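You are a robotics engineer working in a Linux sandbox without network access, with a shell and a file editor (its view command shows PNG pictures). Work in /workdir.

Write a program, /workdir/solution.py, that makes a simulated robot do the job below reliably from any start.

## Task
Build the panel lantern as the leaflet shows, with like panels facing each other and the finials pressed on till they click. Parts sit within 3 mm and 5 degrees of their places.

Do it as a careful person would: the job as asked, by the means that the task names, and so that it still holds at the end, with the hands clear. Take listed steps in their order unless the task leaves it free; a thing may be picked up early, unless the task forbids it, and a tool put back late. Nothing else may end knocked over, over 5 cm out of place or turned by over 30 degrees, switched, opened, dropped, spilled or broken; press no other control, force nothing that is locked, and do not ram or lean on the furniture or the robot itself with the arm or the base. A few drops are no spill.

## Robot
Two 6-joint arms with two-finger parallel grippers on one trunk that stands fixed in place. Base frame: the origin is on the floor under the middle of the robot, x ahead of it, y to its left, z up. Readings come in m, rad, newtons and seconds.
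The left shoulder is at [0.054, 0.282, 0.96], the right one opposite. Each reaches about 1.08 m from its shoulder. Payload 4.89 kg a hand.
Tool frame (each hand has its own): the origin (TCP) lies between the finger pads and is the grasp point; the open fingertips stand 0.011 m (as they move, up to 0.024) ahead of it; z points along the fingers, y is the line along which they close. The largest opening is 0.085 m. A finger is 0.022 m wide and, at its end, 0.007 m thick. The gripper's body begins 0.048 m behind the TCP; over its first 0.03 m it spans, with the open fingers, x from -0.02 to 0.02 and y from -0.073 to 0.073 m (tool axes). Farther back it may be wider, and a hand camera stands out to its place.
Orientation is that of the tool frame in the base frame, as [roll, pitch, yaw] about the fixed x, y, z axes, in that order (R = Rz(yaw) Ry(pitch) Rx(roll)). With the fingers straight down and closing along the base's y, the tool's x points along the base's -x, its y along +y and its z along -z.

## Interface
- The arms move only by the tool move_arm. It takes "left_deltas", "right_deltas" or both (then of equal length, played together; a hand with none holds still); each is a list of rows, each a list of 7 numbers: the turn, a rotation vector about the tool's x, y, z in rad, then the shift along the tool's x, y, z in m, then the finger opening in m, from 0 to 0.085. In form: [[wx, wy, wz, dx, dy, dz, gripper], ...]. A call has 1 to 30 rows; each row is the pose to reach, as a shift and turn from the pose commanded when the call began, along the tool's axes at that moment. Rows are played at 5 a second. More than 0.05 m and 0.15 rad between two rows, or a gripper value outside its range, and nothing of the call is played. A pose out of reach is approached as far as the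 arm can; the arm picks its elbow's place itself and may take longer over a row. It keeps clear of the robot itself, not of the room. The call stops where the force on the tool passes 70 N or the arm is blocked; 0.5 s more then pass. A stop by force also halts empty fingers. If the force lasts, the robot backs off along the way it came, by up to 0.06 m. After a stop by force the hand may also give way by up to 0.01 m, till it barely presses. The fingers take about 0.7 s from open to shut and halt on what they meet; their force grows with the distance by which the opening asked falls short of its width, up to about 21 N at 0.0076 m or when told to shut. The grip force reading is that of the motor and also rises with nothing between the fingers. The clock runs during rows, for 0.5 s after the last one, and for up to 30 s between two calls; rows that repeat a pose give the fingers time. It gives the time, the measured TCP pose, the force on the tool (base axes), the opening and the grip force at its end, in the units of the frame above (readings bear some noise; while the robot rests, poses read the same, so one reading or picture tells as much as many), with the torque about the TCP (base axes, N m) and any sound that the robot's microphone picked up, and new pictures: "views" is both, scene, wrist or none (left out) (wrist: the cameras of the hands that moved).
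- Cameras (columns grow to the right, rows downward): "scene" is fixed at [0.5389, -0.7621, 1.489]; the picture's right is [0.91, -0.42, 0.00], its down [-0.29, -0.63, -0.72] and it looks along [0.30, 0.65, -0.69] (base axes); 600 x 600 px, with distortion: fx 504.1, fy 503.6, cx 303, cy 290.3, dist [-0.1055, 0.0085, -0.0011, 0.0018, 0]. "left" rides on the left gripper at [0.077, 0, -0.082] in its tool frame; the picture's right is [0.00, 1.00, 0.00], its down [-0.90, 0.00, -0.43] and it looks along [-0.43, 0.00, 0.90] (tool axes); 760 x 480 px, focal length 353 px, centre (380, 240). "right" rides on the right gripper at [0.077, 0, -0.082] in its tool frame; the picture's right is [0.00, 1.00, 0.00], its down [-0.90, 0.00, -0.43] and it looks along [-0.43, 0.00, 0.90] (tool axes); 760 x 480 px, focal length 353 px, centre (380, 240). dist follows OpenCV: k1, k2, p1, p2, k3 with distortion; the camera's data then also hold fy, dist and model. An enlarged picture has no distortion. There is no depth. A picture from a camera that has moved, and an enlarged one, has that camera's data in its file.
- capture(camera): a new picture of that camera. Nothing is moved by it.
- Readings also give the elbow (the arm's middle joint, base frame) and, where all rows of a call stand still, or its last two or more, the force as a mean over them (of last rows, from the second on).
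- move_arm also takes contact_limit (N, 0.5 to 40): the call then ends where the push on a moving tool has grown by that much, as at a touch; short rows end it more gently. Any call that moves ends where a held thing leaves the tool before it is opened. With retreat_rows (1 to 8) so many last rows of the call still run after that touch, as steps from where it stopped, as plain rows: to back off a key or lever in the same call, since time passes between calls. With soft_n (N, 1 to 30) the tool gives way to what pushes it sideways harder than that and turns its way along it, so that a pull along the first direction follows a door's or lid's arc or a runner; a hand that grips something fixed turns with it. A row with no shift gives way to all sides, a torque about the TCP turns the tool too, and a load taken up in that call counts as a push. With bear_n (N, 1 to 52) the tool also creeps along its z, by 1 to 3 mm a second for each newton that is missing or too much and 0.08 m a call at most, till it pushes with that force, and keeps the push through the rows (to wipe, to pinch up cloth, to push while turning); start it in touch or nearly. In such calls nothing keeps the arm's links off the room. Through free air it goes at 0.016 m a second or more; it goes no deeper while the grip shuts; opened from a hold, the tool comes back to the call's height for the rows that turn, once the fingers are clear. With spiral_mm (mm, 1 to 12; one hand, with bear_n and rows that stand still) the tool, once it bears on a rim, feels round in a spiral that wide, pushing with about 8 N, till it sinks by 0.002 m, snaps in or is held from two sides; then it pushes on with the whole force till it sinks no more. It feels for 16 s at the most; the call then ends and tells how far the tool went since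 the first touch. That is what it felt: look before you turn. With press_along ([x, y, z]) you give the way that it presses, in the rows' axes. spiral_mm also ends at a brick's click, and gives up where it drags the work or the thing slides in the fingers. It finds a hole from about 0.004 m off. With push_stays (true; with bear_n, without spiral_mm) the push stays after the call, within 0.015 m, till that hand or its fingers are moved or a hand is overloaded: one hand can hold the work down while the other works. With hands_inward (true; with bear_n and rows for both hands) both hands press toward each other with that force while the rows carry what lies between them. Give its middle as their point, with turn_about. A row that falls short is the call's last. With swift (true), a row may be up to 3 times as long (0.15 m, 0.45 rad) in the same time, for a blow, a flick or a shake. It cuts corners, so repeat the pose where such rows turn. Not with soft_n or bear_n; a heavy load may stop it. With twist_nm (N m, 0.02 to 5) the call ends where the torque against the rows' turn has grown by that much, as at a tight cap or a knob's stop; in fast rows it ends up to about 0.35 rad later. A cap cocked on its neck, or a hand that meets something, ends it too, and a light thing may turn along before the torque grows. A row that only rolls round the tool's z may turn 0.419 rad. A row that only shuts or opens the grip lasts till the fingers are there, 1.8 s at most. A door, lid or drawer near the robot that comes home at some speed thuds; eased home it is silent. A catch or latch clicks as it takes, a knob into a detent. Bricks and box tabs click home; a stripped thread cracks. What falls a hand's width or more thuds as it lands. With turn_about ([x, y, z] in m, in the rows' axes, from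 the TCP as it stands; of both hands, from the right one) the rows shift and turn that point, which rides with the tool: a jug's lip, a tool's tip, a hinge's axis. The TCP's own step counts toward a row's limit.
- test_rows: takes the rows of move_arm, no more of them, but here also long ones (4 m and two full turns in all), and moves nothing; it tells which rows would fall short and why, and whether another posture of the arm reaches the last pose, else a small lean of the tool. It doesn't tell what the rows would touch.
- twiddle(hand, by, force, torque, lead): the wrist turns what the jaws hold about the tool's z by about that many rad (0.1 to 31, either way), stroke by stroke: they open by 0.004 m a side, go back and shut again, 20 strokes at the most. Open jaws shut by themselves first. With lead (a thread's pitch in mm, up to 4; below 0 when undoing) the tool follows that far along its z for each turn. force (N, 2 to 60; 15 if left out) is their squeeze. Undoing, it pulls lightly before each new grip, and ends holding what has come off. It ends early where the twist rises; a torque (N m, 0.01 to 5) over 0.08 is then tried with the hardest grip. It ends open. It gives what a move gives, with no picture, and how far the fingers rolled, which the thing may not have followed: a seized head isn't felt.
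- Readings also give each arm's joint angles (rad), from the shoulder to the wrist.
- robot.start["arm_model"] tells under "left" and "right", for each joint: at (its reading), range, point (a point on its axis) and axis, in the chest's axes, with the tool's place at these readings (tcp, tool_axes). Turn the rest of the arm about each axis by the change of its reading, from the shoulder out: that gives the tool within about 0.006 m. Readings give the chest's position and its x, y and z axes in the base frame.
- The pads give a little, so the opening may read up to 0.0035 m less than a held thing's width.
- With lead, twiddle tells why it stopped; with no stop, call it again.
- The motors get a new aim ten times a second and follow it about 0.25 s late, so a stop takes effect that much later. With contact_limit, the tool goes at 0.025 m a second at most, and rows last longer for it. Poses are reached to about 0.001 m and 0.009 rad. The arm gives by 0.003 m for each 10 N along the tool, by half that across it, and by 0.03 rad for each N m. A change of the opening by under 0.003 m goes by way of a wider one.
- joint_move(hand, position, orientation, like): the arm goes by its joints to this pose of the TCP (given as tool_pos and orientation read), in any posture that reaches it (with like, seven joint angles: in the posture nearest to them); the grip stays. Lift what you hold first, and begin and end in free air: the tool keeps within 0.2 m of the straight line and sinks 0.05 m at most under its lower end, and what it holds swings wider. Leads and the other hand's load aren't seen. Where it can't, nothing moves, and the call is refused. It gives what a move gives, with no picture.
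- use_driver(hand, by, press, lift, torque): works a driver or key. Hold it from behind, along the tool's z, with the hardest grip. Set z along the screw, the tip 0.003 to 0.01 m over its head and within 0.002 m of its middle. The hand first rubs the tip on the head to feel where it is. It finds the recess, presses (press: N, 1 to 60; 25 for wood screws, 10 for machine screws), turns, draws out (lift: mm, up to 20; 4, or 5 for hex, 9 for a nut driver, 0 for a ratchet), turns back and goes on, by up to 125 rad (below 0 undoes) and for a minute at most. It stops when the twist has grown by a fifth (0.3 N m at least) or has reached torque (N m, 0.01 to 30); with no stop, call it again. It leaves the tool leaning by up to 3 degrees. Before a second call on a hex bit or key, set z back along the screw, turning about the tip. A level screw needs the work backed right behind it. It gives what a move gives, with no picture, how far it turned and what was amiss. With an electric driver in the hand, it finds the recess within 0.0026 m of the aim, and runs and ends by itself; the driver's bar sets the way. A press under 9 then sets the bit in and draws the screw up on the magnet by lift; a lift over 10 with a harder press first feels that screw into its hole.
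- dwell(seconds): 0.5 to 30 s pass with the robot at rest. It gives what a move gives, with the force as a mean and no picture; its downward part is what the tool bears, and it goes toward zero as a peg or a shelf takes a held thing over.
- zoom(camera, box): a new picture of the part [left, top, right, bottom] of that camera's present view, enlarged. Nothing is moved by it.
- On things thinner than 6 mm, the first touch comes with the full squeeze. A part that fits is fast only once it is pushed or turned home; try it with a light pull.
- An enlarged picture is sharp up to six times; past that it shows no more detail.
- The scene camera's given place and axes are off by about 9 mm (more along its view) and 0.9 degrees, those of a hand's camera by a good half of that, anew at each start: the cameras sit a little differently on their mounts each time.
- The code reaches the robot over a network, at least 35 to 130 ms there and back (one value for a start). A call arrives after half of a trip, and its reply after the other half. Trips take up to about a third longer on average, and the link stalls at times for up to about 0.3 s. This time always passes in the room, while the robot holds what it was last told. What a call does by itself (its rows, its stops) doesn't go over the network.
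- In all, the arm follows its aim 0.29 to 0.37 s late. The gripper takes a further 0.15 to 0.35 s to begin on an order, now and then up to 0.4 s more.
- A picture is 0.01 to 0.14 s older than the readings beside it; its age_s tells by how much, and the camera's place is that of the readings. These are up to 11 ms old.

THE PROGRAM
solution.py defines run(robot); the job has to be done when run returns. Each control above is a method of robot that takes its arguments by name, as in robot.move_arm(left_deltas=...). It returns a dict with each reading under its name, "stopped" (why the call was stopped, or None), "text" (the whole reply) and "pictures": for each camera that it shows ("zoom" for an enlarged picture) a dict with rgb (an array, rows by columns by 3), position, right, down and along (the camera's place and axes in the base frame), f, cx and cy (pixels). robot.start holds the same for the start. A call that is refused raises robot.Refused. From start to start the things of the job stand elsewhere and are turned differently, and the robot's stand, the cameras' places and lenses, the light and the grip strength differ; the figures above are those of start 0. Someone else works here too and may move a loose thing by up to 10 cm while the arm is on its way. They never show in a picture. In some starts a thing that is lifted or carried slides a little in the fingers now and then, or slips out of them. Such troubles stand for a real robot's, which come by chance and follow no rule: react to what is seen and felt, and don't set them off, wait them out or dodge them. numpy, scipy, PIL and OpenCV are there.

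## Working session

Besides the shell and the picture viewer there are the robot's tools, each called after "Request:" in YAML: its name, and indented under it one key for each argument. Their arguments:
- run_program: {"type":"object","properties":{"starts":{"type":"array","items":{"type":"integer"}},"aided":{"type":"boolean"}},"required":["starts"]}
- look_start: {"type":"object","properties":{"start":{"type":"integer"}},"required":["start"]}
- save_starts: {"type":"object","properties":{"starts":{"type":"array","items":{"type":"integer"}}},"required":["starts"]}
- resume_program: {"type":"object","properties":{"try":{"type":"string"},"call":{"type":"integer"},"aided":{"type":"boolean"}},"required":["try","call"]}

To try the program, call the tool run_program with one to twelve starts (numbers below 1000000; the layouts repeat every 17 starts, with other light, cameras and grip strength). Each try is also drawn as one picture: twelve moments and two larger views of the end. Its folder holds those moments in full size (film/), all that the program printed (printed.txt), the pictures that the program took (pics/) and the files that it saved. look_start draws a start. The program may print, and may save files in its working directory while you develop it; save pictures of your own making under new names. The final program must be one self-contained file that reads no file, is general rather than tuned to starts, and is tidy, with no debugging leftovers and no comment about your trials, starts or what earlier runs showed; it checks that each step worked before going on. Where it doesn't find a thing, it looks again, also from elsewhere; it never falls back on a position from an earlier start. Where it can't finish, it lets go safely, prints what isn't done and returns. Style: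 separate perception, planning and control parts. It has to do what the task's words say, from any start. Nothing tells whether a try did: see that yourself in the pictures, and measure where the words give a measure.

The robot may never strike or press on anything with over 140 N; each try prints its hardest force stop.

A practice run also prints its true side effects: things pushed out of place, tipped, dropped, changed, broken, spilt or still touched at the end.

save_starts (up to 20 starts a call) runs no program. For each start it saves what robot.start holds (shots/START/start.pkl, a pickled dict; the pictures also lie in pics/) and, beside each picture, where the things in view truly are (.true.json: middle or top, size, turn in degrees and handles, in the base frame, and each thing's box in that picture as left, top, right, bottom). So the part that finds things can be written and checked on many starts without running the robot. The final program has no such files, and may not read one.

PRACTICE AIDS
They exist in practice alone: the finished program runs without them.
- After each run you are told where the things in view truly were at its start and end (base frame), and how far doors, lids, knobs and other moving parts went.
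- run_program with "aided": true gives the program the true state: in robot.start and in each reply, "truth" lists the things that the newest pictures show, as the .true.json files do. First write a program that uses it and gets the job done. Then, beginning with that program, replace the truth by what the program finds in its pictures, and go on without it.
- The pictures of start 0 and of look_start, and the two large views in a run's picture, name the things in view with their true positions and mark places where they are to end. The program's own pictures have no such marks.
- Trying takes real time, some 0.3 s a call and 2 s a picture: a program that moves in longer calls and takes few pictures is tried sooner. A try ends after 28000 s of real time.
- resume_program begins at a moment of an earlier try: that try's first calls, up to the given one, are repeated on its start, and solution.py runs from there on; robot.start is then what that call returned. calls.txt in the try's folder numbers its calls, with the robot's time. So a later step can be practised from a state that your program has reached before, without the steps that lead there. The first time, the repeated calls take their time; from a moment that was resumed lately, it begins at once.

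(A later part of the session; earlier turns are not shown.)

```bash
cd /workdir/work; cat src/f1_arm.py
```

```text
# ======================================================================================
# Control: one arm
# ======================================================================================

class Mishap(Exception):
    """Something did not go as planned."""


class Arm:
    """An arm with its gripper and camera. Poses are given in the frame that both arms share."""

    def __init__(self, robot, side):
        self.robot, self.side, self.camera = robot, side, Camera()
        self.clicks, self.opening = 0, WIDE_OPEN
        self.load = self.grip = None  # the part in the fingers, and the tool's pose in the part's frame
        self.note(robot.start)
        self.commanded = self.reading  # rows count from the commanded pose, which no reading tells
        self.plain_picture = robot.start['pictures'][side]

    def note(self, reply):
        position, angles, force, self.width = (
            reply[f'{self.side}_{name}'] for name in ('tool_pos', 'orientation', 'wrist_force', 'gripper_width'))
        self.reading = frame(position, Rotation.from_euler('xyz', angles).as_matrix())
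        self.force = np.linalg.norm(force)
        self.clicks += any(line.startswith('heard') and ('snap' in line or 'click' in line)
                           for line in reply['text'].splitlines())

    @property
    def pose(self):
        return self.camera.offset @ self.reading

    @property
    def aim(self):
        return self.camera.offset @ self.commanded

    @property
    def hand(self):
        gap = np.clip(self.width, 0, WIDE_OPEN)
        return join(hand_boxes(gap), finger_boxes(gap))

    @property
    def rigid(self):
        """All that rides with the tool."""
        return join(self.hand, carried(self.load.shape.boxes, np.linalg.inv(self.grip))) if self.load else self.hand

    def bulk(self, *poses):
        """The arm's boxes where it is, and at these poses."""
        return join(*arm_boxes(self.side, np.array([self.pose, *poses]), self.hand))

    def play(self, poses, **options):
        """Runs through the poses, a row each. Returns whether the robot went all the way."""
        path = np.linalg.solve(self.camera.offset, np.array([self.aim, *poses, poses[-1]]))
        length = distance_between(path[:-1], path[1:]).sum()
        stopped = None
        while len(path) > 1 and not stopped:
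            steps = difference(path[0], path[1:31])
            count = 1 + np.cumprod(np.linalg.norm(np.diff(steps[:, 3:], axis=0), axis=1) < 0.148).sum()
            rows = np.c_[steps[:, 3:], steps[:, :3], np.full(len(steps), self.opening)][:count]
            reply = self.robot.move_arm(**{f'{self.side}_deltas': rows.tolist()}, views='none', **options)
            self.note(reply)
            self.commanded, stopped = path[count], reply['stopped']
            if stopped:
                way = np.array([path[0], *(pose for a, b in zip(path, path[1:count + 1]) for pose in between(a, b, 0.0002))])
                self.commanded = way[np.argmin(distance_between(way, self.reading))]
            path = path[count:]
        if length > 0.002 and self.force < 3 and not stopped and not options:
            self.track_command(length)
        if self.load:
            self.load.pose = self.pose @ np.linalg.inv(self.grip)
            if self.width < 0.5 * HANDLING[self.load.shape].width:
                raise Mishap(f'the {self.load.shape.name} is no longer in the fingers')
        return not stopped

    def track_command(self, length):
        """Draws the estimate of the commanded pose toward the reading, which scatters about it after a move."""
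        way = difference(self.commanded, self.reading)
        far_off = np.linalg.norm(way[:3]) > 0.002 or np.linalg.norm(way[3:]) > 0.012
        self.commanded = self.commanded @ displacement(way * (1 if far_off else 0.25 + 0.75 * ramp(length, 0.05, 0.4)))

    def move(self, goal, step=0.02, **options):
        return self.play(between(self.aim, goal, step), **options)

    def swing_through(self, route):
        stops = [self.aim, *route]
        poses = [pose for a, b in zip(stops, stops[1:]) for pose in (*swing_rows(self.side, a, b), b)]
        if not self.play(poses[:-1]) or distance_between(self.pose, route[-1]) > 0.012:
            raise Mishap(f'the {self.side} arm did not get where it was going')

    def set_fingers(self, opening):
        if opening != self.opening:
            self.opening = opening
            self.play([self.aim])

    def grasp(self, part, grip):
        self.set_fingers(0.0)
        width = HANDLING[part.shape].width
        if not max(width - 0.005, 0.5 * width) < self.width < width + 0.005:
            raise Mishap(f'the fingers closed to {1000 * self.width:.0f} mm on the {part.shape.name}')
        self.load, self.grip = part, grip

    def let_go(self, opening):
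        self.load = self.grip = None
        self.set_fingers(opening)

    def poise(self, pose):
        """Brings the load to this pose. Moves scatter a little, so it hops again until it is close."""
        self.move(pose @ self.grip)
        for _ in range(3):
            if np.linalg.norm((self.load.pose - pose)[:2, 3]) < 0.0004:
                break
            self.play([moved(pose, 0.003 * UP) @ self.grip, pose @ self.grip])

    def lower(self, poses, step, force):
        """Takes the load through these poses until it meets so much force. Returns its height over the last."""
        stops = [self.aim, *(pose @ self.grip for pose in poses)]
        self.play([pose for a, b in zip(stops, stops[1:]) for pose in between(a, b, step)], contact_limit=force)
        return (self.load.pose - poses[-1])[2, 3]

    def look(self, points, robot_boxes):
        """A view that is enlarged round the points; all that the camera sees if there are none."""
        plain = self.plain_picture
        size = np.array(plain['rgb'].shape[1::-1])
        low, share = np.zeros(2), 1.0
        if points is not None:
            local = apply(np.linalg.inv(self.pose @ CAMERA_MOUNT @ self.camera.error), points)
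            pixels = np.clip((plain['cx'], plain['cy']) + plain['f'] * local[:, :2] / np.maximum(local[:, 2:], 0.01), 0, size)
            share = np.clip(((np.ptp(pixels, axis=0) + 50) / size).max(), 0.2, 1)
            low = np.clip((pixels.min(0) + pixels.max(0) - share * size) / 2, 0, (1 - share) * size)
        reply = self.robot.zoom(camera=self.side, box=[round(v) for v in (*low, *(low + share * size))])
        return View(reply['pictures']['zoom'], self.camera, robot_boxes)
```

```bash
cd /workdir/work; cat src/a_geometry.py src/b_parts.py
```

```text
"""Builds the panel lantern: candle, chimney, posts, panels, crown, diffuser and finials.

The hand cameras are calibrated on the lantern's base and all parts are found by fitting their
edges to pictures. Each part is fetched with a planned grasp, measured in the hand just above its
place, felt into it with a light force and checked after the hand has let go.

Lengths are in metres, angles in degrees unless named otherwise, poses are 4 x 4 matrices.
"""
import contextlib
import itertools
from dataclasses import dataclass, field, replace

import cv2
import numpy as np
from scipy import ndimage
from scipy.optimize import least_squares
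from scipy.spatial.transform import Rotation

# ======================================================================================
# Geometry: poses and oriented boxes
# ======================================================================================

EX, EY, UP = np.eye(3)


def unit(v):
    return v / np.maximum(np.linalg.norm(v, axis=-1, keepdims=True), 1e-12)


def frame(origin=(0, 0, 0), axes=np.eye(3)):
    pose = np.tile(np.eye(4), (*np.shape(axes)[:-2], 1, 1))
    pose[..., :3, :3], pose[..., :3, 3] = axes, origin
    return pose


def shift(x=0.0, y=0.0, z=0.0):
    return frame((x, y, z))


def turn(axis, degrees):
    return frame(axes=Rotation.from_rotvec(np.radians(degrees) * axis).as_matrix())


def apply(pose, points):
    return np.asarray(points) @ pose[:3, :3].T + pose[:3, 3]


def moved(poses, by):
    """The poses displaced by vectors given in the robot's base frame."""
    poses = np.array(poses)
    poses[..., :3, 3] += by
    return poses


def displacement(step):
    """The pose for a 6-vector of shift and rotation vector (rad)."""
    return frame(step[..., :3], Rotation.from_rotvec(step[..., 3:]).as_matrix())


def difference(a, b):
    """The 6-vector that leads from pose a to pose b, in a's axes."""
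    step = np.linalg.solve(a, b)
    return np.concatenate([step[..., :3, 3], Rotation.from_matrix(step[..., :3, :3]).as_rotvec()], -1)


def between(a, b, step, turn_step=0.1):
    """Poses on the straight way from a (left out) to b, at most a step (m) and a turn step (rad) apart."""
    way = difference(a, b)
    count = int(max(np.linalg.norm(way[:3]) / step, np.linalg.norm(way[3:]) / turn_step) + 0.999) or 1
    return list(a @ displacement(np.outer(np.arange(1, count + 1) / count, way)))


def angle_between(a, b):
    return np.degrees(np.arccos(np.clip(np.sum(unit(a) * unit(b), axis=-1), -1, 1)))


def ramp(value, low, high):
    return np.clip((value - low) / (high - low), 0, 1)


def box(centre, size, axes=np.eye(3)):
    """A set of one box. A box is five rows: its three axes, its centre and its half sizes."""
    return np.vstack([axes.T, centre, np.multiply(size, 0.5)])[None]


def block(xs, ys, zs):
    spans = np.array([xs, ys, zs], float)
    return box(spans.mean(1), np.ptp(spans, axis=1))


def drum(radius, low, high):
    """An octagonal prism about the z axis, as four boxes."""
    size = (2 * radius * np.cos(np.pi / 8), 2 * radius * np.sin(np.pi / 8), high - low)
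    return join(*(box((0, 0, (low + high) / 2), size, turn(UP, 45 * k)[:3, :3]) for k in range(4)))


def beams(start, end, side, width, depth):
    """Boxes between pairs of points; `side` is the direction in which they are `width` wide."""
    along = unit(end - start)
    half = np.stack(np.broadcast_arrays(np.linalg.norm(end - start, axis=-1), width, depth), -1) / 2
    return np.stack(np.broadcast_arrays(along, side, np.cross(along, side), (start + end) / 2, half), -2)


def join(*sets):
    return np.concatenate([np.zeros((0, 5, 3)), *sets])


def grown(boxes, margin):
    return boxes + np.array([0, 0, 0, 0, margin])[:, None]


def carried(boxes, poses):
    """The boxes as seen from outside the frames (one pose or a stack of them) that hold them."""
    out = np.broadcast_to(boxes, poses.shape[:-2] + boxes.shape).copy()
    out[..., :4, :] = boxes[:, :4] @ poses[..., None, :3, :3].swapaxes(-1, -2)
    out[..., 3, :] += poses[..., None, :3, 3]
    return out


def corners(boxes):
    signs = np.array(list(itertools.product((-1, 1), repeat=3)))
    return (boxes[:, None, 3] + (signs * boxes[:, None, 4]) @ boxes[:, :3]).reshape(-1, 3)


def clearance(moving, fixed, cap=0.03):
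    """For each of a stack of box sets, a lower bound (up to cap) of its distance from the fixed boxes."""
    flat = moving.reshape(len(moving) * moving.shape[1], 5, 3)
    span, fixed_span = (np.einsum('ni,nij->nj', b[:, 4], abs(b[:, :3])) for b in (flat, fixed))
    near = np.ones((len(flat), len(fixed)), bool)
    for k in range(3):
        near &= abs(flat[:, None, 3, k] - fixed[:, 3, k]) < span[:, None, k] + fixed_span[:, k] + cap
    first, second = np.nonzero(near)
    result = np.full(len(moving), cap)
    for at in range(0, len(first), 20000):
        a, b = flat[first[at:at + 20000]], fixed[second[at:at + 20000]]
        crossed = unit(np.cross(a[:, :3, None], b[:, None, :3]).reshape(-1, 9, 3) + 1e-7 * UP)
        axes = np.concatenate([a[:, :3], b[:, :3], crossed], 1)
        gap = abs(axes @ (a[:, 3] - b[:, 3])[..., None])
        for c in (a, b):
            gap -= abs(axes @ c[:, :3].swapaxes(1, 2)) @ c[:, 4, :, None]
        np.minimum.at(result, first[at:at + 20000] // moving.shape[1], gap.max(axis=(1, 2)))
    return result


def hidden(eye, points, boxes, short=0.0015):
    """Whether a box lies on the way from the eye to each point, which is left `short` out."""
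    rays = points - eye
    length = np.linalg.norm(rays, axis=1)
    origin = np.einsum('nij,nj->ni', boxes[:, :3], eye - boxes[:, 3])[..., None]
    speed = boxes[:, :3] @ (rays / length[:, None]).T
    speed[abs(speed) < 1e-9] = 1e-9
    middle, half = -origin / speed, boxes[:, 4, :, None] / abs(speed)
    enter, leave = (middle - half).max(1), (middle + half).min(1)
    return ((enter > 0) & (enter + 0.0005 < leave) & (enter < length - short)).any(0)


# ======================================================================================
# The kit: shapes of the parts and the plan of the board
# ======================================================================================

WOOD, WHITE, GOLD, BLUE, RED = range(5)


class Shape:
    """A part's solid (boxes) and its edges. Its frame is in the middle of its underside, z up."""

    def __init__(self, name, hue, symmetry, spacing=0.003):
        self.name, self.hue, self.spacing = name, hue, spacing
        self.turns = np.array([turn(UP, 360 * k / symmetry) for k in range(symmetry)])
        self.boxes = join()
        self.creases = np.zeros((0, 14))  # point, tangent, two face normals, sharp, hue
        self.flanks = np.zeros((0, 5))  # radius, height, radial and axial normal, hue

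    @property
    def height(self):
        return corners(self.boxes)[:, 2].max()

    def solid(self, *boxes):
        self.boxes = join(self.boxes, *boxes)
        return self

    def edge(self, points, tangents, normals_a, normals_b, hue, sharp=True):
        columns = np.broadcast_arrays(points, tangents, normals_a, normals_b)
        self.creases = np.vstack([self.creases, np.hstack([*columns, np.tile([sharp, hue], (len(points), 1))])])
        return self

    def line(self, a, b, normal_a, normal_b, hue=WOOD, spacing=None):
        a, b = np.array(a), np.array(b)
        count = max(2, round(np.linalg.norm(b - a) / (spacing or self.spacing)))
        return self.edge(a + np.outer((np.arange(count) + 0.75) / (count + 0.5), b - a), unit(b - a),
                         normal_a, normal_b, hue)

    def rim(self, half, height, facing, hue=WOOD, centre=(0, 0), hole=False, spacing=None):
        """The four edges of a level rectangle whose face looks up (facing 1) or down (-1)."""
        middle, half = np.array([*centre, height]), np.r_[half * np.ones(2), 0]
        for out, along in ((EX, EY), (-EX, EY), (EY, EX), (-EY, EX)):
            self.line(middle + (out - along) * half, middle + (out + along) * half, facing * UP,
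                      -out if hole else out, hue, spacing)
        return self

    def slab(self, half, low, high, hue=WOOD, underside=True):
        hx, hy = half * np.ones(2)
        self.solid(block((-hx, hx), (-hy, hy), (low, high))).rim(half, high, 1, hue)
        if underside:
            self.rim(half, low, -1, hue)
        for sx, sy in itertools.product((-1, 1), repeat=2):
            if high - low > 0.008:
                self.line((sx * hx, sy * hy, low), (sx * hx, sy * hy, high), sx * EX, sy * EY, hue)
        return self

    def circle(self, radius, height, below, above, hue, sharp=True, centre=(0, 0)):
        """A round edge between two faces, whose normals are given as (radial, axial)."""
        angles = np.linspace(0, 2 * np.pi, max(12, round(2 * np.pi * radius / min(self.spacing, 0.004))), False)
        out = np.c_[np.cos(angles), np.sin(angles), 0 * angles]
        return self.edge(radius * out + [*centre, height], np.cross(UP, out), below[0] * out + below[1] * UP,
                         above[0] * out + above[1] * UP, hue, sharp)

    def lathe(self, profile, hue):
        """A turned surface from (radius, height) points that run upward."""
        profile = np.array(profile)
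        steps = np.diff(profile, axis=0)
        normals = unit(steps[:, ::-1] * [1, -1])
        for start, step, normal in zip(profile, steps, normals):
            count = max(1, round(np.linalg.norm(step) / self.spacing))
            if abs(normal[0]) > 0.2:
                points = start + np.outer((np.arange(count) + 0.5) / count, step)
                self.flanks = np.vstack([self.flanks, np.c_[points, np.tile([*normal, hue], (count, 1))]])
        for (radius, height), below, above in zip(profile[1:], normals, normals[1:]):
            self.circle(radius, height, below, above, hue, sharp=below @ above < 0.5)
        return self

    def outline(self, eye):
        """The edge points that face the eye, each with the normal of its plane of sight (outward at
        the silhouette), its hue and whether it is on the silhouette."""
        points, tangents, a, b = (self.creases[:, k:k + 3] for k in (0, 3, 6, 9))
        sight = unit(eye - points)
        shows_a, shows_b = np.sum(a * sight, 1) > 0, np.sum(b * sight, 1) > 0
        outer = shows_a != shows_b
        normals = np.cross(tangents, sight)
        keep = (outer | (shows_a & (self.creases[:, 12] > 0))) & (np.linalg.norm(normals, axis=1) > 0.2)
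        normals = unit(normals) * np.sign(np.sum(normals * (a + b), 1) + 1e-12)[:, None]
        found = [np.c_[points, normals, self.creases[:, 13], outer][keep]]
        radius, height, radial, axial, hue = self.flanks.T
        cosine = (radial * radius - axial * (eye[2] - height)) / (radial * np.hypot(*eye[:2]) + 1e-9)
        for side in (-1, 1):
            angle = np.arctan2(eye[1], eye[0]) + side * np.arccos(np.clip(cosine, -1, 1))
            c, s = np.cos(angle), np.sin(angle)
            found.append(np.c_[radius * c, radius * s, height, radial * c, radial * s, axial, hue,
                               np.ones_like(c)][abs(cosine) < 0.9])
        found = np.vstack(found)
        return found[:, :3], found[:, 3:6], found[:, 6].astype(int), found[:, 7] > 0


PITCH = 0.058  # from the lantern's axis to the posts, in x and in y
QUADRANTS = ((1, -1), (1, 1), (-1, -1), (-1, 1))
TENON, SHOULDER, POST_HEIGHT = 0.020, 0.140, 0.162  # heights on a post
PANEL_WIDTH, PANEL_HEIGHT, PANEL_THICKNESS = 0.105, 0.119, 0.0024
RING_HEIGHT, CROWN_HEIGHT, PLUG_HEIGHT = 0.008, 0.010, 0.008


def base_shape():
    """The base has its frame on its top face."""
    shape = Shape('base', WOOD, 4, 0.006).rim(0.075, 0, 1)
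    shape.solid(block((-0.075, 0.075), (-0.075, 0.075), (-0.026, 0)), drum(0.0225, 0, RING_HEIGHT))
    for quadrant in QUADRANTS:
        shape.rim(0.0066, 0, 1, centre=np.multiply(quadrant, PITCH), hole=True, spacing=0.003)
    return shape


def crown_shape():
    shape = Shape('crown', WOOD, 4, 0.006).rim(0.075, CROWN_HEIGHT, 1).rim(0.075, 0, -1)
    shape.rim(0.0422, CROWN_HEIGHT, 1, hole=True)
    for quarter, quadrant in zip(shape.turns, QUADRANTS):
        shape.solid(carried(block((-0.075, 0.075), (0.042, 0.075), (0, CROWN_HEIGHT)), quarter))
        shape.circle(0.005, CROWN_HEIGHT, (-1, 0), (0, 1), WOOD, centre=np.multiply(quadrant, PITCH))
    return shape


def post_shape():
    shape = Shape('post', WOOD, 4, 0.005).slab(0.006, 0, TENON).slab(0.009, TENON, SHOULDER)
    for quarter, side in itertools.product(shape.turns, (-1, 1)):
        ends = apply(quarter, [(0.009, side * 0.0018, TENON), (0.009, side * 0.0018, SHOULDER)])
        shape.line(*ends, quarter[:3, 0], quarter[:3, 0], spacing=0.008)
    shape.spacing = 0.002
    shape.lathe([(0.004, SHOULDER), (0.004, 0.158), (0.00275, POST_HEIGHT), (0, POST_HEIGHT)], WOOD)
    return shape.solid(drum(0.004, SHOULDER, POST_HEIGHT))


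def panel_shape(name, hue):
    return Shape(name, hue, 2, 0.005).slab(np.array([PANEL_WIDTH, PANEL_THICKNESS]) / 2, 0, PANEL_HEIGHT, hue)


def candle_shape():
    """The candle's side takes the colour of what it stands on, so only its top counts as white."""
    shape = Shape('candle', WHITE, 24).lathe([(0, 0), (0.019, 0), (0.019, 0.0216)], WOOD)
    shape.circle(0.019, 0.0216, (1, 0), (0, 1), WHITE)
    shape.spacing = 0.002
    shape.lathe([(0.003, 0.0245), (0.0049, 0.0294), (0.0008, 0.0425)], GOLD)
    return shape.solid(drum(0.019, 0, 0.0216), box((0, 0, 0.0323), (0.005, 0.005, 0.0214)))


def chimney_shape():
    shape = Shape('chimney', WHITE, 24, 0.004).lathe([(0, 0), (0.0254, 0), (0.0254, 0.0748), (0, 0.0748)], WHITE)
    shape.circle(0.023, 0.0748, (-1, 0), (0, 1), WOOD).circle(0.023, 0, (0, -1), (-1, 0), WOOD)
    shape.turns = np.concatenate([shape.turns, shape.turns @ shift(z=0.0748) @ turn(EX, 180)])
    return shape.solid(drum(0.0254, 0, 0.0748))


def diffuser_shape():
    shape = Shape('diffuser', WHITE, 4, 0.004).slab(0.046, PLUG_HEIGHT, 0.0097, WHITE)
    shape.spacing = 0.002
    shape.lathe([(0.006, 0.016), (0.0089, 0.016), (0.0089, 0.027), (0, 0.027)], GOLD)
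    return shape.solid(block((-0.041, 0.041), (-0.041, 0.041), (0, PLUG_HEIGHT)), drum(0.0089, 0.016, 0.027))


def finial_shape():
    dome = [(0.01 * np.cos(a), 0.0148 + 0.01 * np.sin(a)) for a in np.linspace(0, np.pi / 2, 7)]
    shape = Shape('finial', GOLD, 24, 0.002).lathe([(0, 0), (0.01, 0), *dome], GOLD)
    return shape.solid(drum(0.01, 0, 0.018), box((0, 0, 0.0214), (0.005, 0.005, 0.0068)))


def leaflet_shape():
    """The leaflet leans back from its lower edge, whose middle is its origin."""
    slope = turn(EY, 36)
    shape = Shape('leaflet', WHITE, 1, 0.008)
    face, top = -slope[:3, 0], 0.3 * slope[:3, 2]
    shape.line(-0.21 * EY, 0.21 * EY, face, -unit(face + slope[:3, 2]), WHITE)
    for side in (-EY, EY):
        shape.line(0.21 * side, 0.21 * side + top, face, unit(0.1 * side - face), WHITE)
    return shape.solid(carried(block((0, 0.004), (-0.21, 0.21), (0, 0.33)), slope),
                       block((0.06, 0.2), (-0.21, 0.21), (0, 0.08)))


BASE, CROWN, POST, LEAFLET = base_shape(), crown_shape(), post_shape(), leaflet_shape()
CANDLE, CHIMNEY, DIFFUSER, FINIAL = candle_shape(), chimney_shape(), diffuser_shape(), finial_shape()
BLUE_PANEL, RED_PANEL = panel_shape('blue panel', BLUE), panel_shape('red panel', RED)

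# The board, in a frame on the middle of the base's top face.
TABLE_LEVEL, BOARD_LEVEL = -0.038, -0.026
TABLE_X, TABLE_Y = (-0.26, 0.28), (-0.62, 0.58)
BOARD_X, BOARD_Y = (-0.195, 0.095), (-0.41, 0.41)
RACK_X = [-0.1495 + 0.065 * k for k in range(4)]
CROWN_REST = shift(-0.005, -0.2, -0.014)
POST_RESTS = [shift(x, 0.3, -0.024) for x in RACK_X]
PANEL_RESTS = [shift(x, 0.19, BOARD_LEVEL) @ turn(UP, 90) for x in RACK_X]
GROUND = join(block((-1, 1), (-1.5, 1.5), (-0.2, TABLE_LEVEL)), block(BOARD_X, BOARD_Y, (TABLE_LEVEL, BOARD_LEVEL)))
HOLDERS = join(
    block((-0.085, 0.085), (-0.02, 0.02), (BOARD_LEVEL, -0.016)),
    block((-0.02, 0.02), (-0.085, 0.085), (BOARD_LEVEL, -0.016)),
    block((-0.17, 0.066), (0.284, 0.316), (BOARD_LEVEL, -0.004)),
    *(block((x - 0.008, x + 0.008), (0.145, 0.235), (BOARD_LEVEL, -0.01)) for x in RACK_X),
    *(block((-0.09, 0.08), (y - 0.005, y + 0.005), (BOARD_LEVEL, -0.012)) for y in (-0.236, -0.164)),
    *(box((-0.1505, y, -0.022), (0.006, 0.006, 0.008)) for y in (-0.28, -0.22, -0.16, -0.1)))
```

```bash
cd /workdir/work; cat src/f2_hands.py src/g_job.py
```

```text
# ======================================================================================
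# Control: both arms in the scene
# ======================================================================================

OPEN_HAND = join(hand_boxes(WIDE_OPEN), finger_boxes(WIDE_OPEN))
ARM_MARGIN = 0.015  # extra room that is kept between the arms
ENTRY_FORCE, SEATING_FORCE, CLICK_FORCE = 2, 5, 12  # newtons


class Hands:
    """Moving about, looking, taking and setting down."""

    def __init__(self, robot, scene):
        self.scene = scene
        self.arms = {side: Arm(robot, side) for side in SIDES}

    def other(self, arm):
        return next(other for other in self.arms.values() if other is not arm)

    def nearer(self, point):
        return self.arms['left' if point[1] > 0 else 'right']

    def look(self, arm, points=None):
        return arm.look(points, join(arm.bulk(), self.other(arm).bulk()))

    def route(self, arm, goal, beyond=()):
        """A way to the goal, if there is one and the other arm leaves it and the poses beyond it free."""
        other = grown(self.other(arm).bulk(), ARM_MARGIN)
        if clearance(arm_boxes(arm.side, np.array([goal, *beyond]), arm.rigid), other).min() > 0.005:
            return plan_route(arm.side, arm.aim, goal, arm.rigid, join(self.scene.obstacles(arm.load), other))
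        return None

    def park(self, arm):
        route = self.route(arm, HOMES[arm.side])
        if route and distance_between(arm.pose, route[-1]) > 0.01:
            arm.swing_through(route)
        return route is not None

    def travel(self, arm, goal, beyond=(), opening=None):
        """Takes the arm to the goal; the other one makes room if need be. Returns whether there was a way."""
        if opening is not None and opening < arm.opening:
            arm.set_fingers(opening)
        route = self.route(arm, goal, beyond)
        if not route and not self.other(arm).load and self.park(self.other(arm)):
            route = self.route(arm, goal, beyond)
        if route:
            arm.swing_through(route)
            arm.set_fingers(arm.opening if opening is None else opening)
        return route is not None

    def face(self, arm, points, distance, earlier=(), subject=None, ahead=(), steepness=0.35):
        """Takes the arm to a place with a good view of the points, across the earlier lines of sight and
        clear of the poses that the other arm has ahead of it. Returns whether it found one."""
        other = self.other(arm)
        obstacles = join(self.scene.obstacles(), grown(other.bulk(*ahead), ARM_MARGIN))
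        blockers = join(self.scene.things(subject), other.bulk())
        poses = plan_views(arm.side, arm.aim, points, distance, earlier, OPEN_HAND, obstacles, blockers, steepness)
        return any(self.travel(arm, pose, opening=WIDE_OPEN) for pose in poses[:5])

    def views_of(self, points, distance, count, subject=None, steepness=0.6, enlarged=True):
        """Views of the points from so many sides."""
        middle, views = points.mean(0), []
        for _ in range(count):
            earlier = [unit(middle - view.eye) for view in views]
            for arm in (self.nearer(middle), self.other(self.nearer(middle))):
                if self.face(arm, points, distance, earlier, subject, steepness=steepness):
                    views.append(self.look(arm, points if enlarged else None))
                    break
        return views

    def pick(self, transfer):
        """Takes the part and lifts it free. Returns the place that it was taken from."""
        arm, part = self.arms[transfer.side], transfer.part
        opening, height = HANDLING[part.shape].opening, lift_height(part, self.scene.obstacles(part))
        if not self.travel(arm, withdrawn(transfer.pick), [transfer.pick, moved(transfer.pick, height * UP)], opening):
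            raise Mishap(f'there is no way to the {part.shape.name}')
        self.confirm(arm, part)
        origin = Spot(part.shape, part.pose @ transfer.pick_turn, height - 0.008)
        arrived = arm.play([*between(arm.aim, withdrawn(transfer.pick, 0.6), 0.005),
                            *between(withdrawn(transfer.pick, 0.6), transfer.pick, 0.004)], contact_limit=4)
        if not arrived and distance_between(arm.pose, transfer.pick) > 0.003:
            raise Mishap(f'the hand met something on its way to the {part.shape.name}')
        arm.grasp(part, transfer.grip)
        if not arm.move(moved(arm.aim, height * UP), 0.004, contact_limit=10):
            raise Mishap(f'the {part.shape.name} does not come free')
        return origin

    def confirm(self, arm, part):
        """Checks with a last look that the part is still where the hand is going."""
        view = self.look(arm, part.points)
        found = fit(part.shape, part.pose, [view], self.scene.things(part), (0.002, 0.002, 0.0007), 1.0, frame(part.middle))
        if found.score > SURE:
            part.pose = found.pose
        elif found.count > 25 and found.score < 0.3:
            raise Mishap(f'the {part.shape.name} is not where it was')

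    def measure(self, arm, place):
        """Finds the load in the fingers, and what it is to be set on, in the same two pictures."""
        part = arm.load
        views = [self.look(each, np.vstack([part.points, place.points])) for each in self.arms.values()]
        for support in place.supports:
            refit(support, views, self.scene, *PLAY[support.shape], least=0.35)
        if refit(part, views, self.scene, (0.003, 0.001, 0.003), (1.5, 4, 2), arm.pose, least=0.35):
            arm.grip = np.linalg.solve(part.pose, arm.pose)

    def insert(self, transfer):
        """Carries the load to its place and feels it in, until it is as deep as it has to be."""
        arm, place = self.arms[transfer.side], transfer.place
        tools = transfer.track @ arm.grip
        ahead = [tools[-1], withdrawn(tools[-1])]
        if not self.travel(arm, tools[0], ahead):
            raise Mishap(f'there is no way to the place of the {place.shape.name}')
        middle, sights = place.points.mean(0), []
        for _ in range(3):
            sights += [unit(middle - (arm.pose @ CAMERA_MOUNT)[:3, 3])]
            helper = self.other(arm)
            self.face(helper, place.points, 0.22, sights, arm.load, ahead)
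            sights += [unit(middle - (helper.pose @ CAMERA_MOUNT)[:3, 3])]
            self.measure(arm, place)
            arm.move(transfer.track[0] @ arm.grip)
            search = Search()
            for _ in range(6):
                if self.plunge(arm, transfer, search):
                    return
            self.back_out(arm, transfer.track)
        raise Mishap(f'the {place.shape.name} does not go in')

    def plunge(self, arm, transfer, search):
        """One try from just above the mouth. Returns whether the load went home; if not, it is out again."""
        track = _, mouth, engaged, end = moved(transfer.track, search.offset)
        above = moved(mouth, 0.003 * UP)
        if arm.lower([above], 0.003, ENTRY_FORCE + 1) < 0.003:
            arm.poise(above)
            arm.lower([moved(mouth, -0.003 * UP)], 0.001, ENTRY_FORCE)
        tried = (arm.load.pose - mouth)[:3, 3] + search.offset
        if tried[2] < -0.002 and arm.lower([engaged], 0.0015, ENTRY_FORCE + 1) < 0.0015:
            if self.send_home(arm, transfer, end):
                return True
        search.rule_out(tried)
        self.back_out(arm, [moved(mouth, max(0.003, tried[2] + 0.003) * UP), *track[1:]])
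        return False

    def send_home(self, arm, transfer, end):
        """Takes an engaged load down the rest of its way."""
        place, part = transfer.place, arm.load
        if part.shape in PANELS and place.posts:
            span = np.linalg.norm(np.subtract(*place.tops))
            self.measure(arm, place)
            if np.linalg.norm(np.subtract(*place.tops)) > span + 0.002:
                return False
        if transfer.style[0]:
            return arm.lower([end], 0.004, SEATING_FORCE) < 0.003
        if (part.pose - end)[2, 3] > 0.008 and arm.lower([moved(end, 0.004 * UP)], 0.004, SEATING_FORCE) > 0.004:
            return False
        clicks = arm.clicks
        height = arm.lower([moved(end, -0.004 * UP)], 0.001, 3) - 0.004
        if part.shape is FINIAL and place.posts:
            for force in (CLICK_FORCE / 2, CLICK_FORCE):
                if force < CLICK_FORCE or arm.clicks == clicks:
                    arm.lower([moved(end, -0.01 * UP)], 0.001, force)
            return arm.clicks > clicks
        return height < 0.003

    def back_out(self, arm, track):
        """Raises the load along its track, to the first pose of that."""
        rising = [pose for pose in track[:0:-1] if pose[2, 3] > arm.load.pose[2, 3] + 0.002]
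        stops = [arm.aim, *(pose @ arm.grip for pose in (*rising, track[0]))]
        arm.play([pose for a, b in zip(stops, stops[1:]) for pose in between(a, b, 0.006)])

    def release(self, arm, opening):
        """Takes the pressure off, opens the fingers and draws the hand back."""
        if (arm.pose - arm.aim)[2, 3] > 0.001:
            arm.move(moved(arm.aim, (arm.pose - arm.aim)[2, 3] * UP))
        arm.let_go(opening)
        arm.move(withdrawn(arm.aim), 0.008)


# ======================================================================================
# The job
# ======================================================================================

LOOSE_PARTS = {DIFFUSER: 1, CHIMNEY: 1, CANDLE: 1, FINIAL: 4}  # large ones first: they hide small ones
OVERVIEWS = ((0.68, 0.27, 1.17), (0.6, 0.2, 1.3), (0.75, 0.5, 1.25))  # places of the left camera
CALIBRATION_VIEWS = ((-10, 0, 0.3), (35, 22, 0.27), (-30, 30, 0.4), (-75, 8, 0.29), (10, 35, 0.33), (-45, 5, 0.36))
TABLE_PATCHES = [(x, y) for x in (-0.15, 0.12) for y in (-0.42, -0.14, 0.14, 0.42)]
TRIES = 5


class Job:
    def __init__(self, robot):
        self.scene = Scene(shift(0.9, 0, 0.78))
        self.scene.unexplored = block((0.55, 1.5), (-1, 1), (0.5, 0.96))
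        self.hands = Hands(robot, self.scene)

    def survey(self):
        """Finds the board, calibrates the cameras on it and finds all parts."""
        scene, views = self.scene, self.find_board()
        scene.unexplored = carried(join(block((-0.3, 0.3), (-0.7, 0.7), (TABLE_LEVEL, 0.065)),
                                        block((0.2, 0.5), (-0.5, 0.5), (TABLE_LEVEL, 0.26))), scene.site)
        rack = [Part(shape, scene.site @ rest) for shape, rests in ((POST, POST_RESTS), (RED_PANEL, PANEL_RESTS)) for rest in rests]
        scene.parts += rack
        for plan in (CALIBRATION_VIEWS[:4], CALIBRATION_VIEWS[4:]):
            views += self.calibration_views(plan)
            poses = calibrate(views, scene.site, carried(join(*(part.boxes for part in rack)), np.linalg.inv(scene.site)))
            if poses:
                break
        else:
            raise Mishap('the base is not seen well enough')
        scene.site = scene.base.pose = poses[BASE]
        scene.parts = [scene.base, Part(CROWN, poses[CROWN]), *(Part(POST, scene.site @ rest) for rest in POST_RESTS)]
        scene.parts += [Part(shape, scene.site @ rest) for shape, rest in zip(rack_colours(views, scene), PANEL_RESTS)]
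        scene.parts += filter(None, [find_leaflet(views, scene)])
        for shape, count in LOOSE_PARTS.items():
            find_parts(shape, count, spots(shape, views, scene)[:count + 2], views, scene)
        for shape, count in LOOSE_PARTS.items():
            self.search(shape, count, scene.site[:3, 3], views)
        scene.unexplored = join()

    def find_board(self):
        axes = turn(EY, 8) @ FINGERS_DOWN
        views = []
        for x, y, z in OVERVIEWS:
            for side, arm in self.hands.arms.items():
                pose = moved(axes, (x, SIDES[side] * y - 0.05, z) - apply(axes, CAMERA_MOUNT[:3, 3]))
                if self.hands.travel(arm, pose):
                    views.append(self.hands.look(arm))
                    arm.camera.balance(views[-1].rgb)
            site = find_board(views[-2:])
            if site is not None:
                self.scene.site = self.scene.base.pose = site
                return views[-2:]
        raise Mishap('the board is not to be seen')

    def calibration_views(self, plan):
        views = []
        for side, arm in self.hands.arms.items():
            self.hands.park(self.hands.other(arm))
            for heading, tilt, distance in plan:
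                axes = turn(UP, SIDES[side] * heading) @ turn(EY, -tilt) @ FINGERS_DOWN
                pose = moved(axes, apply(self.scene.site, -0.04 * EY) - apply(axes @ CAMERA_MOUNT, distance * UP))
                if self.hands.travel(arm, pose):
                    views.append(self.hands.look(arm))
        return views

    def search(self, shape, count, near, views=()):
        """Looks over the table, from `near` outward, until so many loose parts of this shape are known."""
        scene, views, tried = self.scene, list(views), [np.full(3, np.inf)]
        patches = sorted(scene.floor(*np.transpose(TABLE_PATCHES)), key=lambda patch: np.linalg.norm(patch - near))
        for patch in [None] * bool(views) + [np.r_[near[:2], patches[0][2]]] * (not views) + patches:
            if len(scene.loose(shape)) >= count:
                break
            if patch is not None:
                views += self.hands.views_of(corners(box(patch, (0.2, 0.24, 0.02))), 0.32, 2, enlarged=False, steepness=0.75)
            for spot in spots(shape, views, scene)[:count + 1]:
                if len(scene.loose(shape)) < count and np.linalg.norm(tried - spot, axis=1).min() > 0.015:
                    tried.append(spot)
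                    find_parts(shape, 1, [spot], self.close_views(shape, spot), scene)

    def close_views(self, shape, spot, subject=None):
        size = 1.3 * max(BULK[shape][1], shape.height)
        return self.hands.views_of(corners(box(spot + size / 2 * UP, np.full(3, size))), 0.2, 2, subject)

    def inspect(self, part):
        """Takes a close look at a part. One that is no longer there is struck from the scene."""
        scene = self.scene
        floor = scene.floor(*apply(np.linalg.inv(scene.site), part.middle)[:2])
        if part.shape in BULK and part.points[:, 2].min() < floor[2] + 0.015:
            found = identify(part.shape, floor, self.close_views(part.shape, floor, part), scene.things(part))
            seen = found.score > SURE
            part.pose = found.pose if seen else part.pose
        else:
            seen = refit(part, self.hands.views_of(part.points, 0.25, 2, part), scene, 0.003, 4, frame(part.middle), 0.4)
        if not seen:
            scene.parts.remove(part)
        return bool(seen)

    def plan(self, part, places):
        obstacles = self.scene.obstacles(part)
        picks = plan_picks(part, obstacles)
        return next((transfers[0] for place in places if (transfers := plan_transfers(picks, place, obstacles))), None)

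    def choose(self, seat):
        """The loose part that is best taken to the seat. One that is nearly in it comes first."""
        parts = sorted(self.scene.loose(seat.shape), key=lambda part: seat.misfit(part)[0])
        if len(parts) == 1 or seat.misfit(parts[0])[0] < 0.05:
            return parts[0]
        transfers = [transfer for part in parts if (transfer := self.plan(part, [seat]))]
        return min(transfers, key=lambda t: t.cost + seat.misfit(t.part)[0]).part if transfers else parts[0]

    def carry_out(self, transfer):
        """Moves a part to its place and looks at it there. After a mishap the hand is left empty and clear."""
        hands, part = self.hands, transfer.part
        arm, opening, origin = hands.arms[transfer.side], HANDLING[part.shape].opening, None
        try:
            origin = hands.pick(transfer)
            hands.insert(transfer)
            hands.release(arm, opening)
        except Mishap:
            if origin and arm.load and arm.width > 0.5 * HANDLING[part.shape].width:
                with contextlib.suppress(Mishap):
                    hands.insert(replace(transfer, place=origin, place_turn=np.eye(4), style=(0, 0)))
            hands.release(arm, opening)
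            self.inspect(part)
            raise
        part.pose = transfer.place.home @ transfer.place_turn
        views = [hands.look(each, part.points) for each in hands.arms.values()]
        for support in transfer.place.supports[:1]:
            refit(support, views, self.scene, *PLAY[support.shape], least=0.35)
        if not refit(part, views, self.scene, (0.0015, 0.0015, 0.003), 2, frame(part.middle), 0.45) and not self.inspect(part):
            raise Mishap(f'the {part.shape.name} is not where it was set down')

    def set_aside(self, part):
        transfer = self.plan(part, free_spots(self.scene, part))
        if transfer:
            self.carry_out(transfer)
        return transfer is not None

    def clear_the_way(self):
        """Fetches the finials that the finished lantern would put out of reach."""
        for part in self.scene.loose(FINIAL):
            picks = plan_picks(part, join(self.scene.obstacles(part), finished_lantern(self.scene)))
            if min((pick.cost for pick in picks), default=np.inf) > 2.5 and self.inspect(part):
                self.set_aside(part)

    def install(self, shape, number):
        """Makes one try at a step of the leaflet, or at what has to be done before it."""
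        scene, seat = self.scene, Seat(self.scene, shape, number)
        if not scene.loose(shape) and shape in BULK:
            self.search(shape, 1, scene.site[:3, 3])
        if not scene.loose(shape):
            raise Mishap(f'no {shape.name} is to be found')
        part = self.choose(seat)
        if shape in BULK and not self.inspect(part):
            self.search(shape, len(scene.loose(shape)) + 1, part.middle)
            raise Mishap(f'the {shape.name} is not where it was')
        transfer = self.plan(part, [seat])
        if not transfer:
            neighbours = [other for kind in LOOSE_PARTS for other in scene.loose(kind)
                          if np.linalg.norm(other.middle - part.middle) < 0.15]
            any(self.set_aside(other) for other in sorted(neighbours, key=lambda p: np.linalg.norm(p.middle - part.middle)))
            raise Mishap(f'the {shape.name} cannot be taken straight to its place')
        self.carry_out(transfer)
        distance, tilt = seat.misfit(part)
        if distance > 0.0025 or tilt > 3.5:
            raise Mishap(f'the {shape.name} sits {1000 * distance:.1f} mm and {tilt:.1f} degrees off')
        scene.built[shape, number] = part

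    def build(self):
        self.survey()
        with contextlib.suppress(Mishap):
            self.clear_the_way()
        for shape, number in BUILD_ORDER:
            for _ in range(TRIES):
                try:
                    self.install(shape, number)
                    break
                except Mishap as mishap:
                    print(f'{shape.name}: {mishap}')
            else:
                raise Mishap(f'the {shape.name} could not be fitted')


def run(robot):
    job = Job(robot)
    try:
        job.build()
    except Mishap as mishap:
        print(f'Giving up: {mishap}.')
    for arm in job.hands.arms.values():
        with contextlib.suppress(Mishap):
            job.hands.park(arm)
    missing = [shape.name for shape, number in BUILD_ORDER if (shape, number) not in job.scene.built]
    print(f'Not done: {", ".join(missing)}.' if missing else 'The lantern is built.')
```

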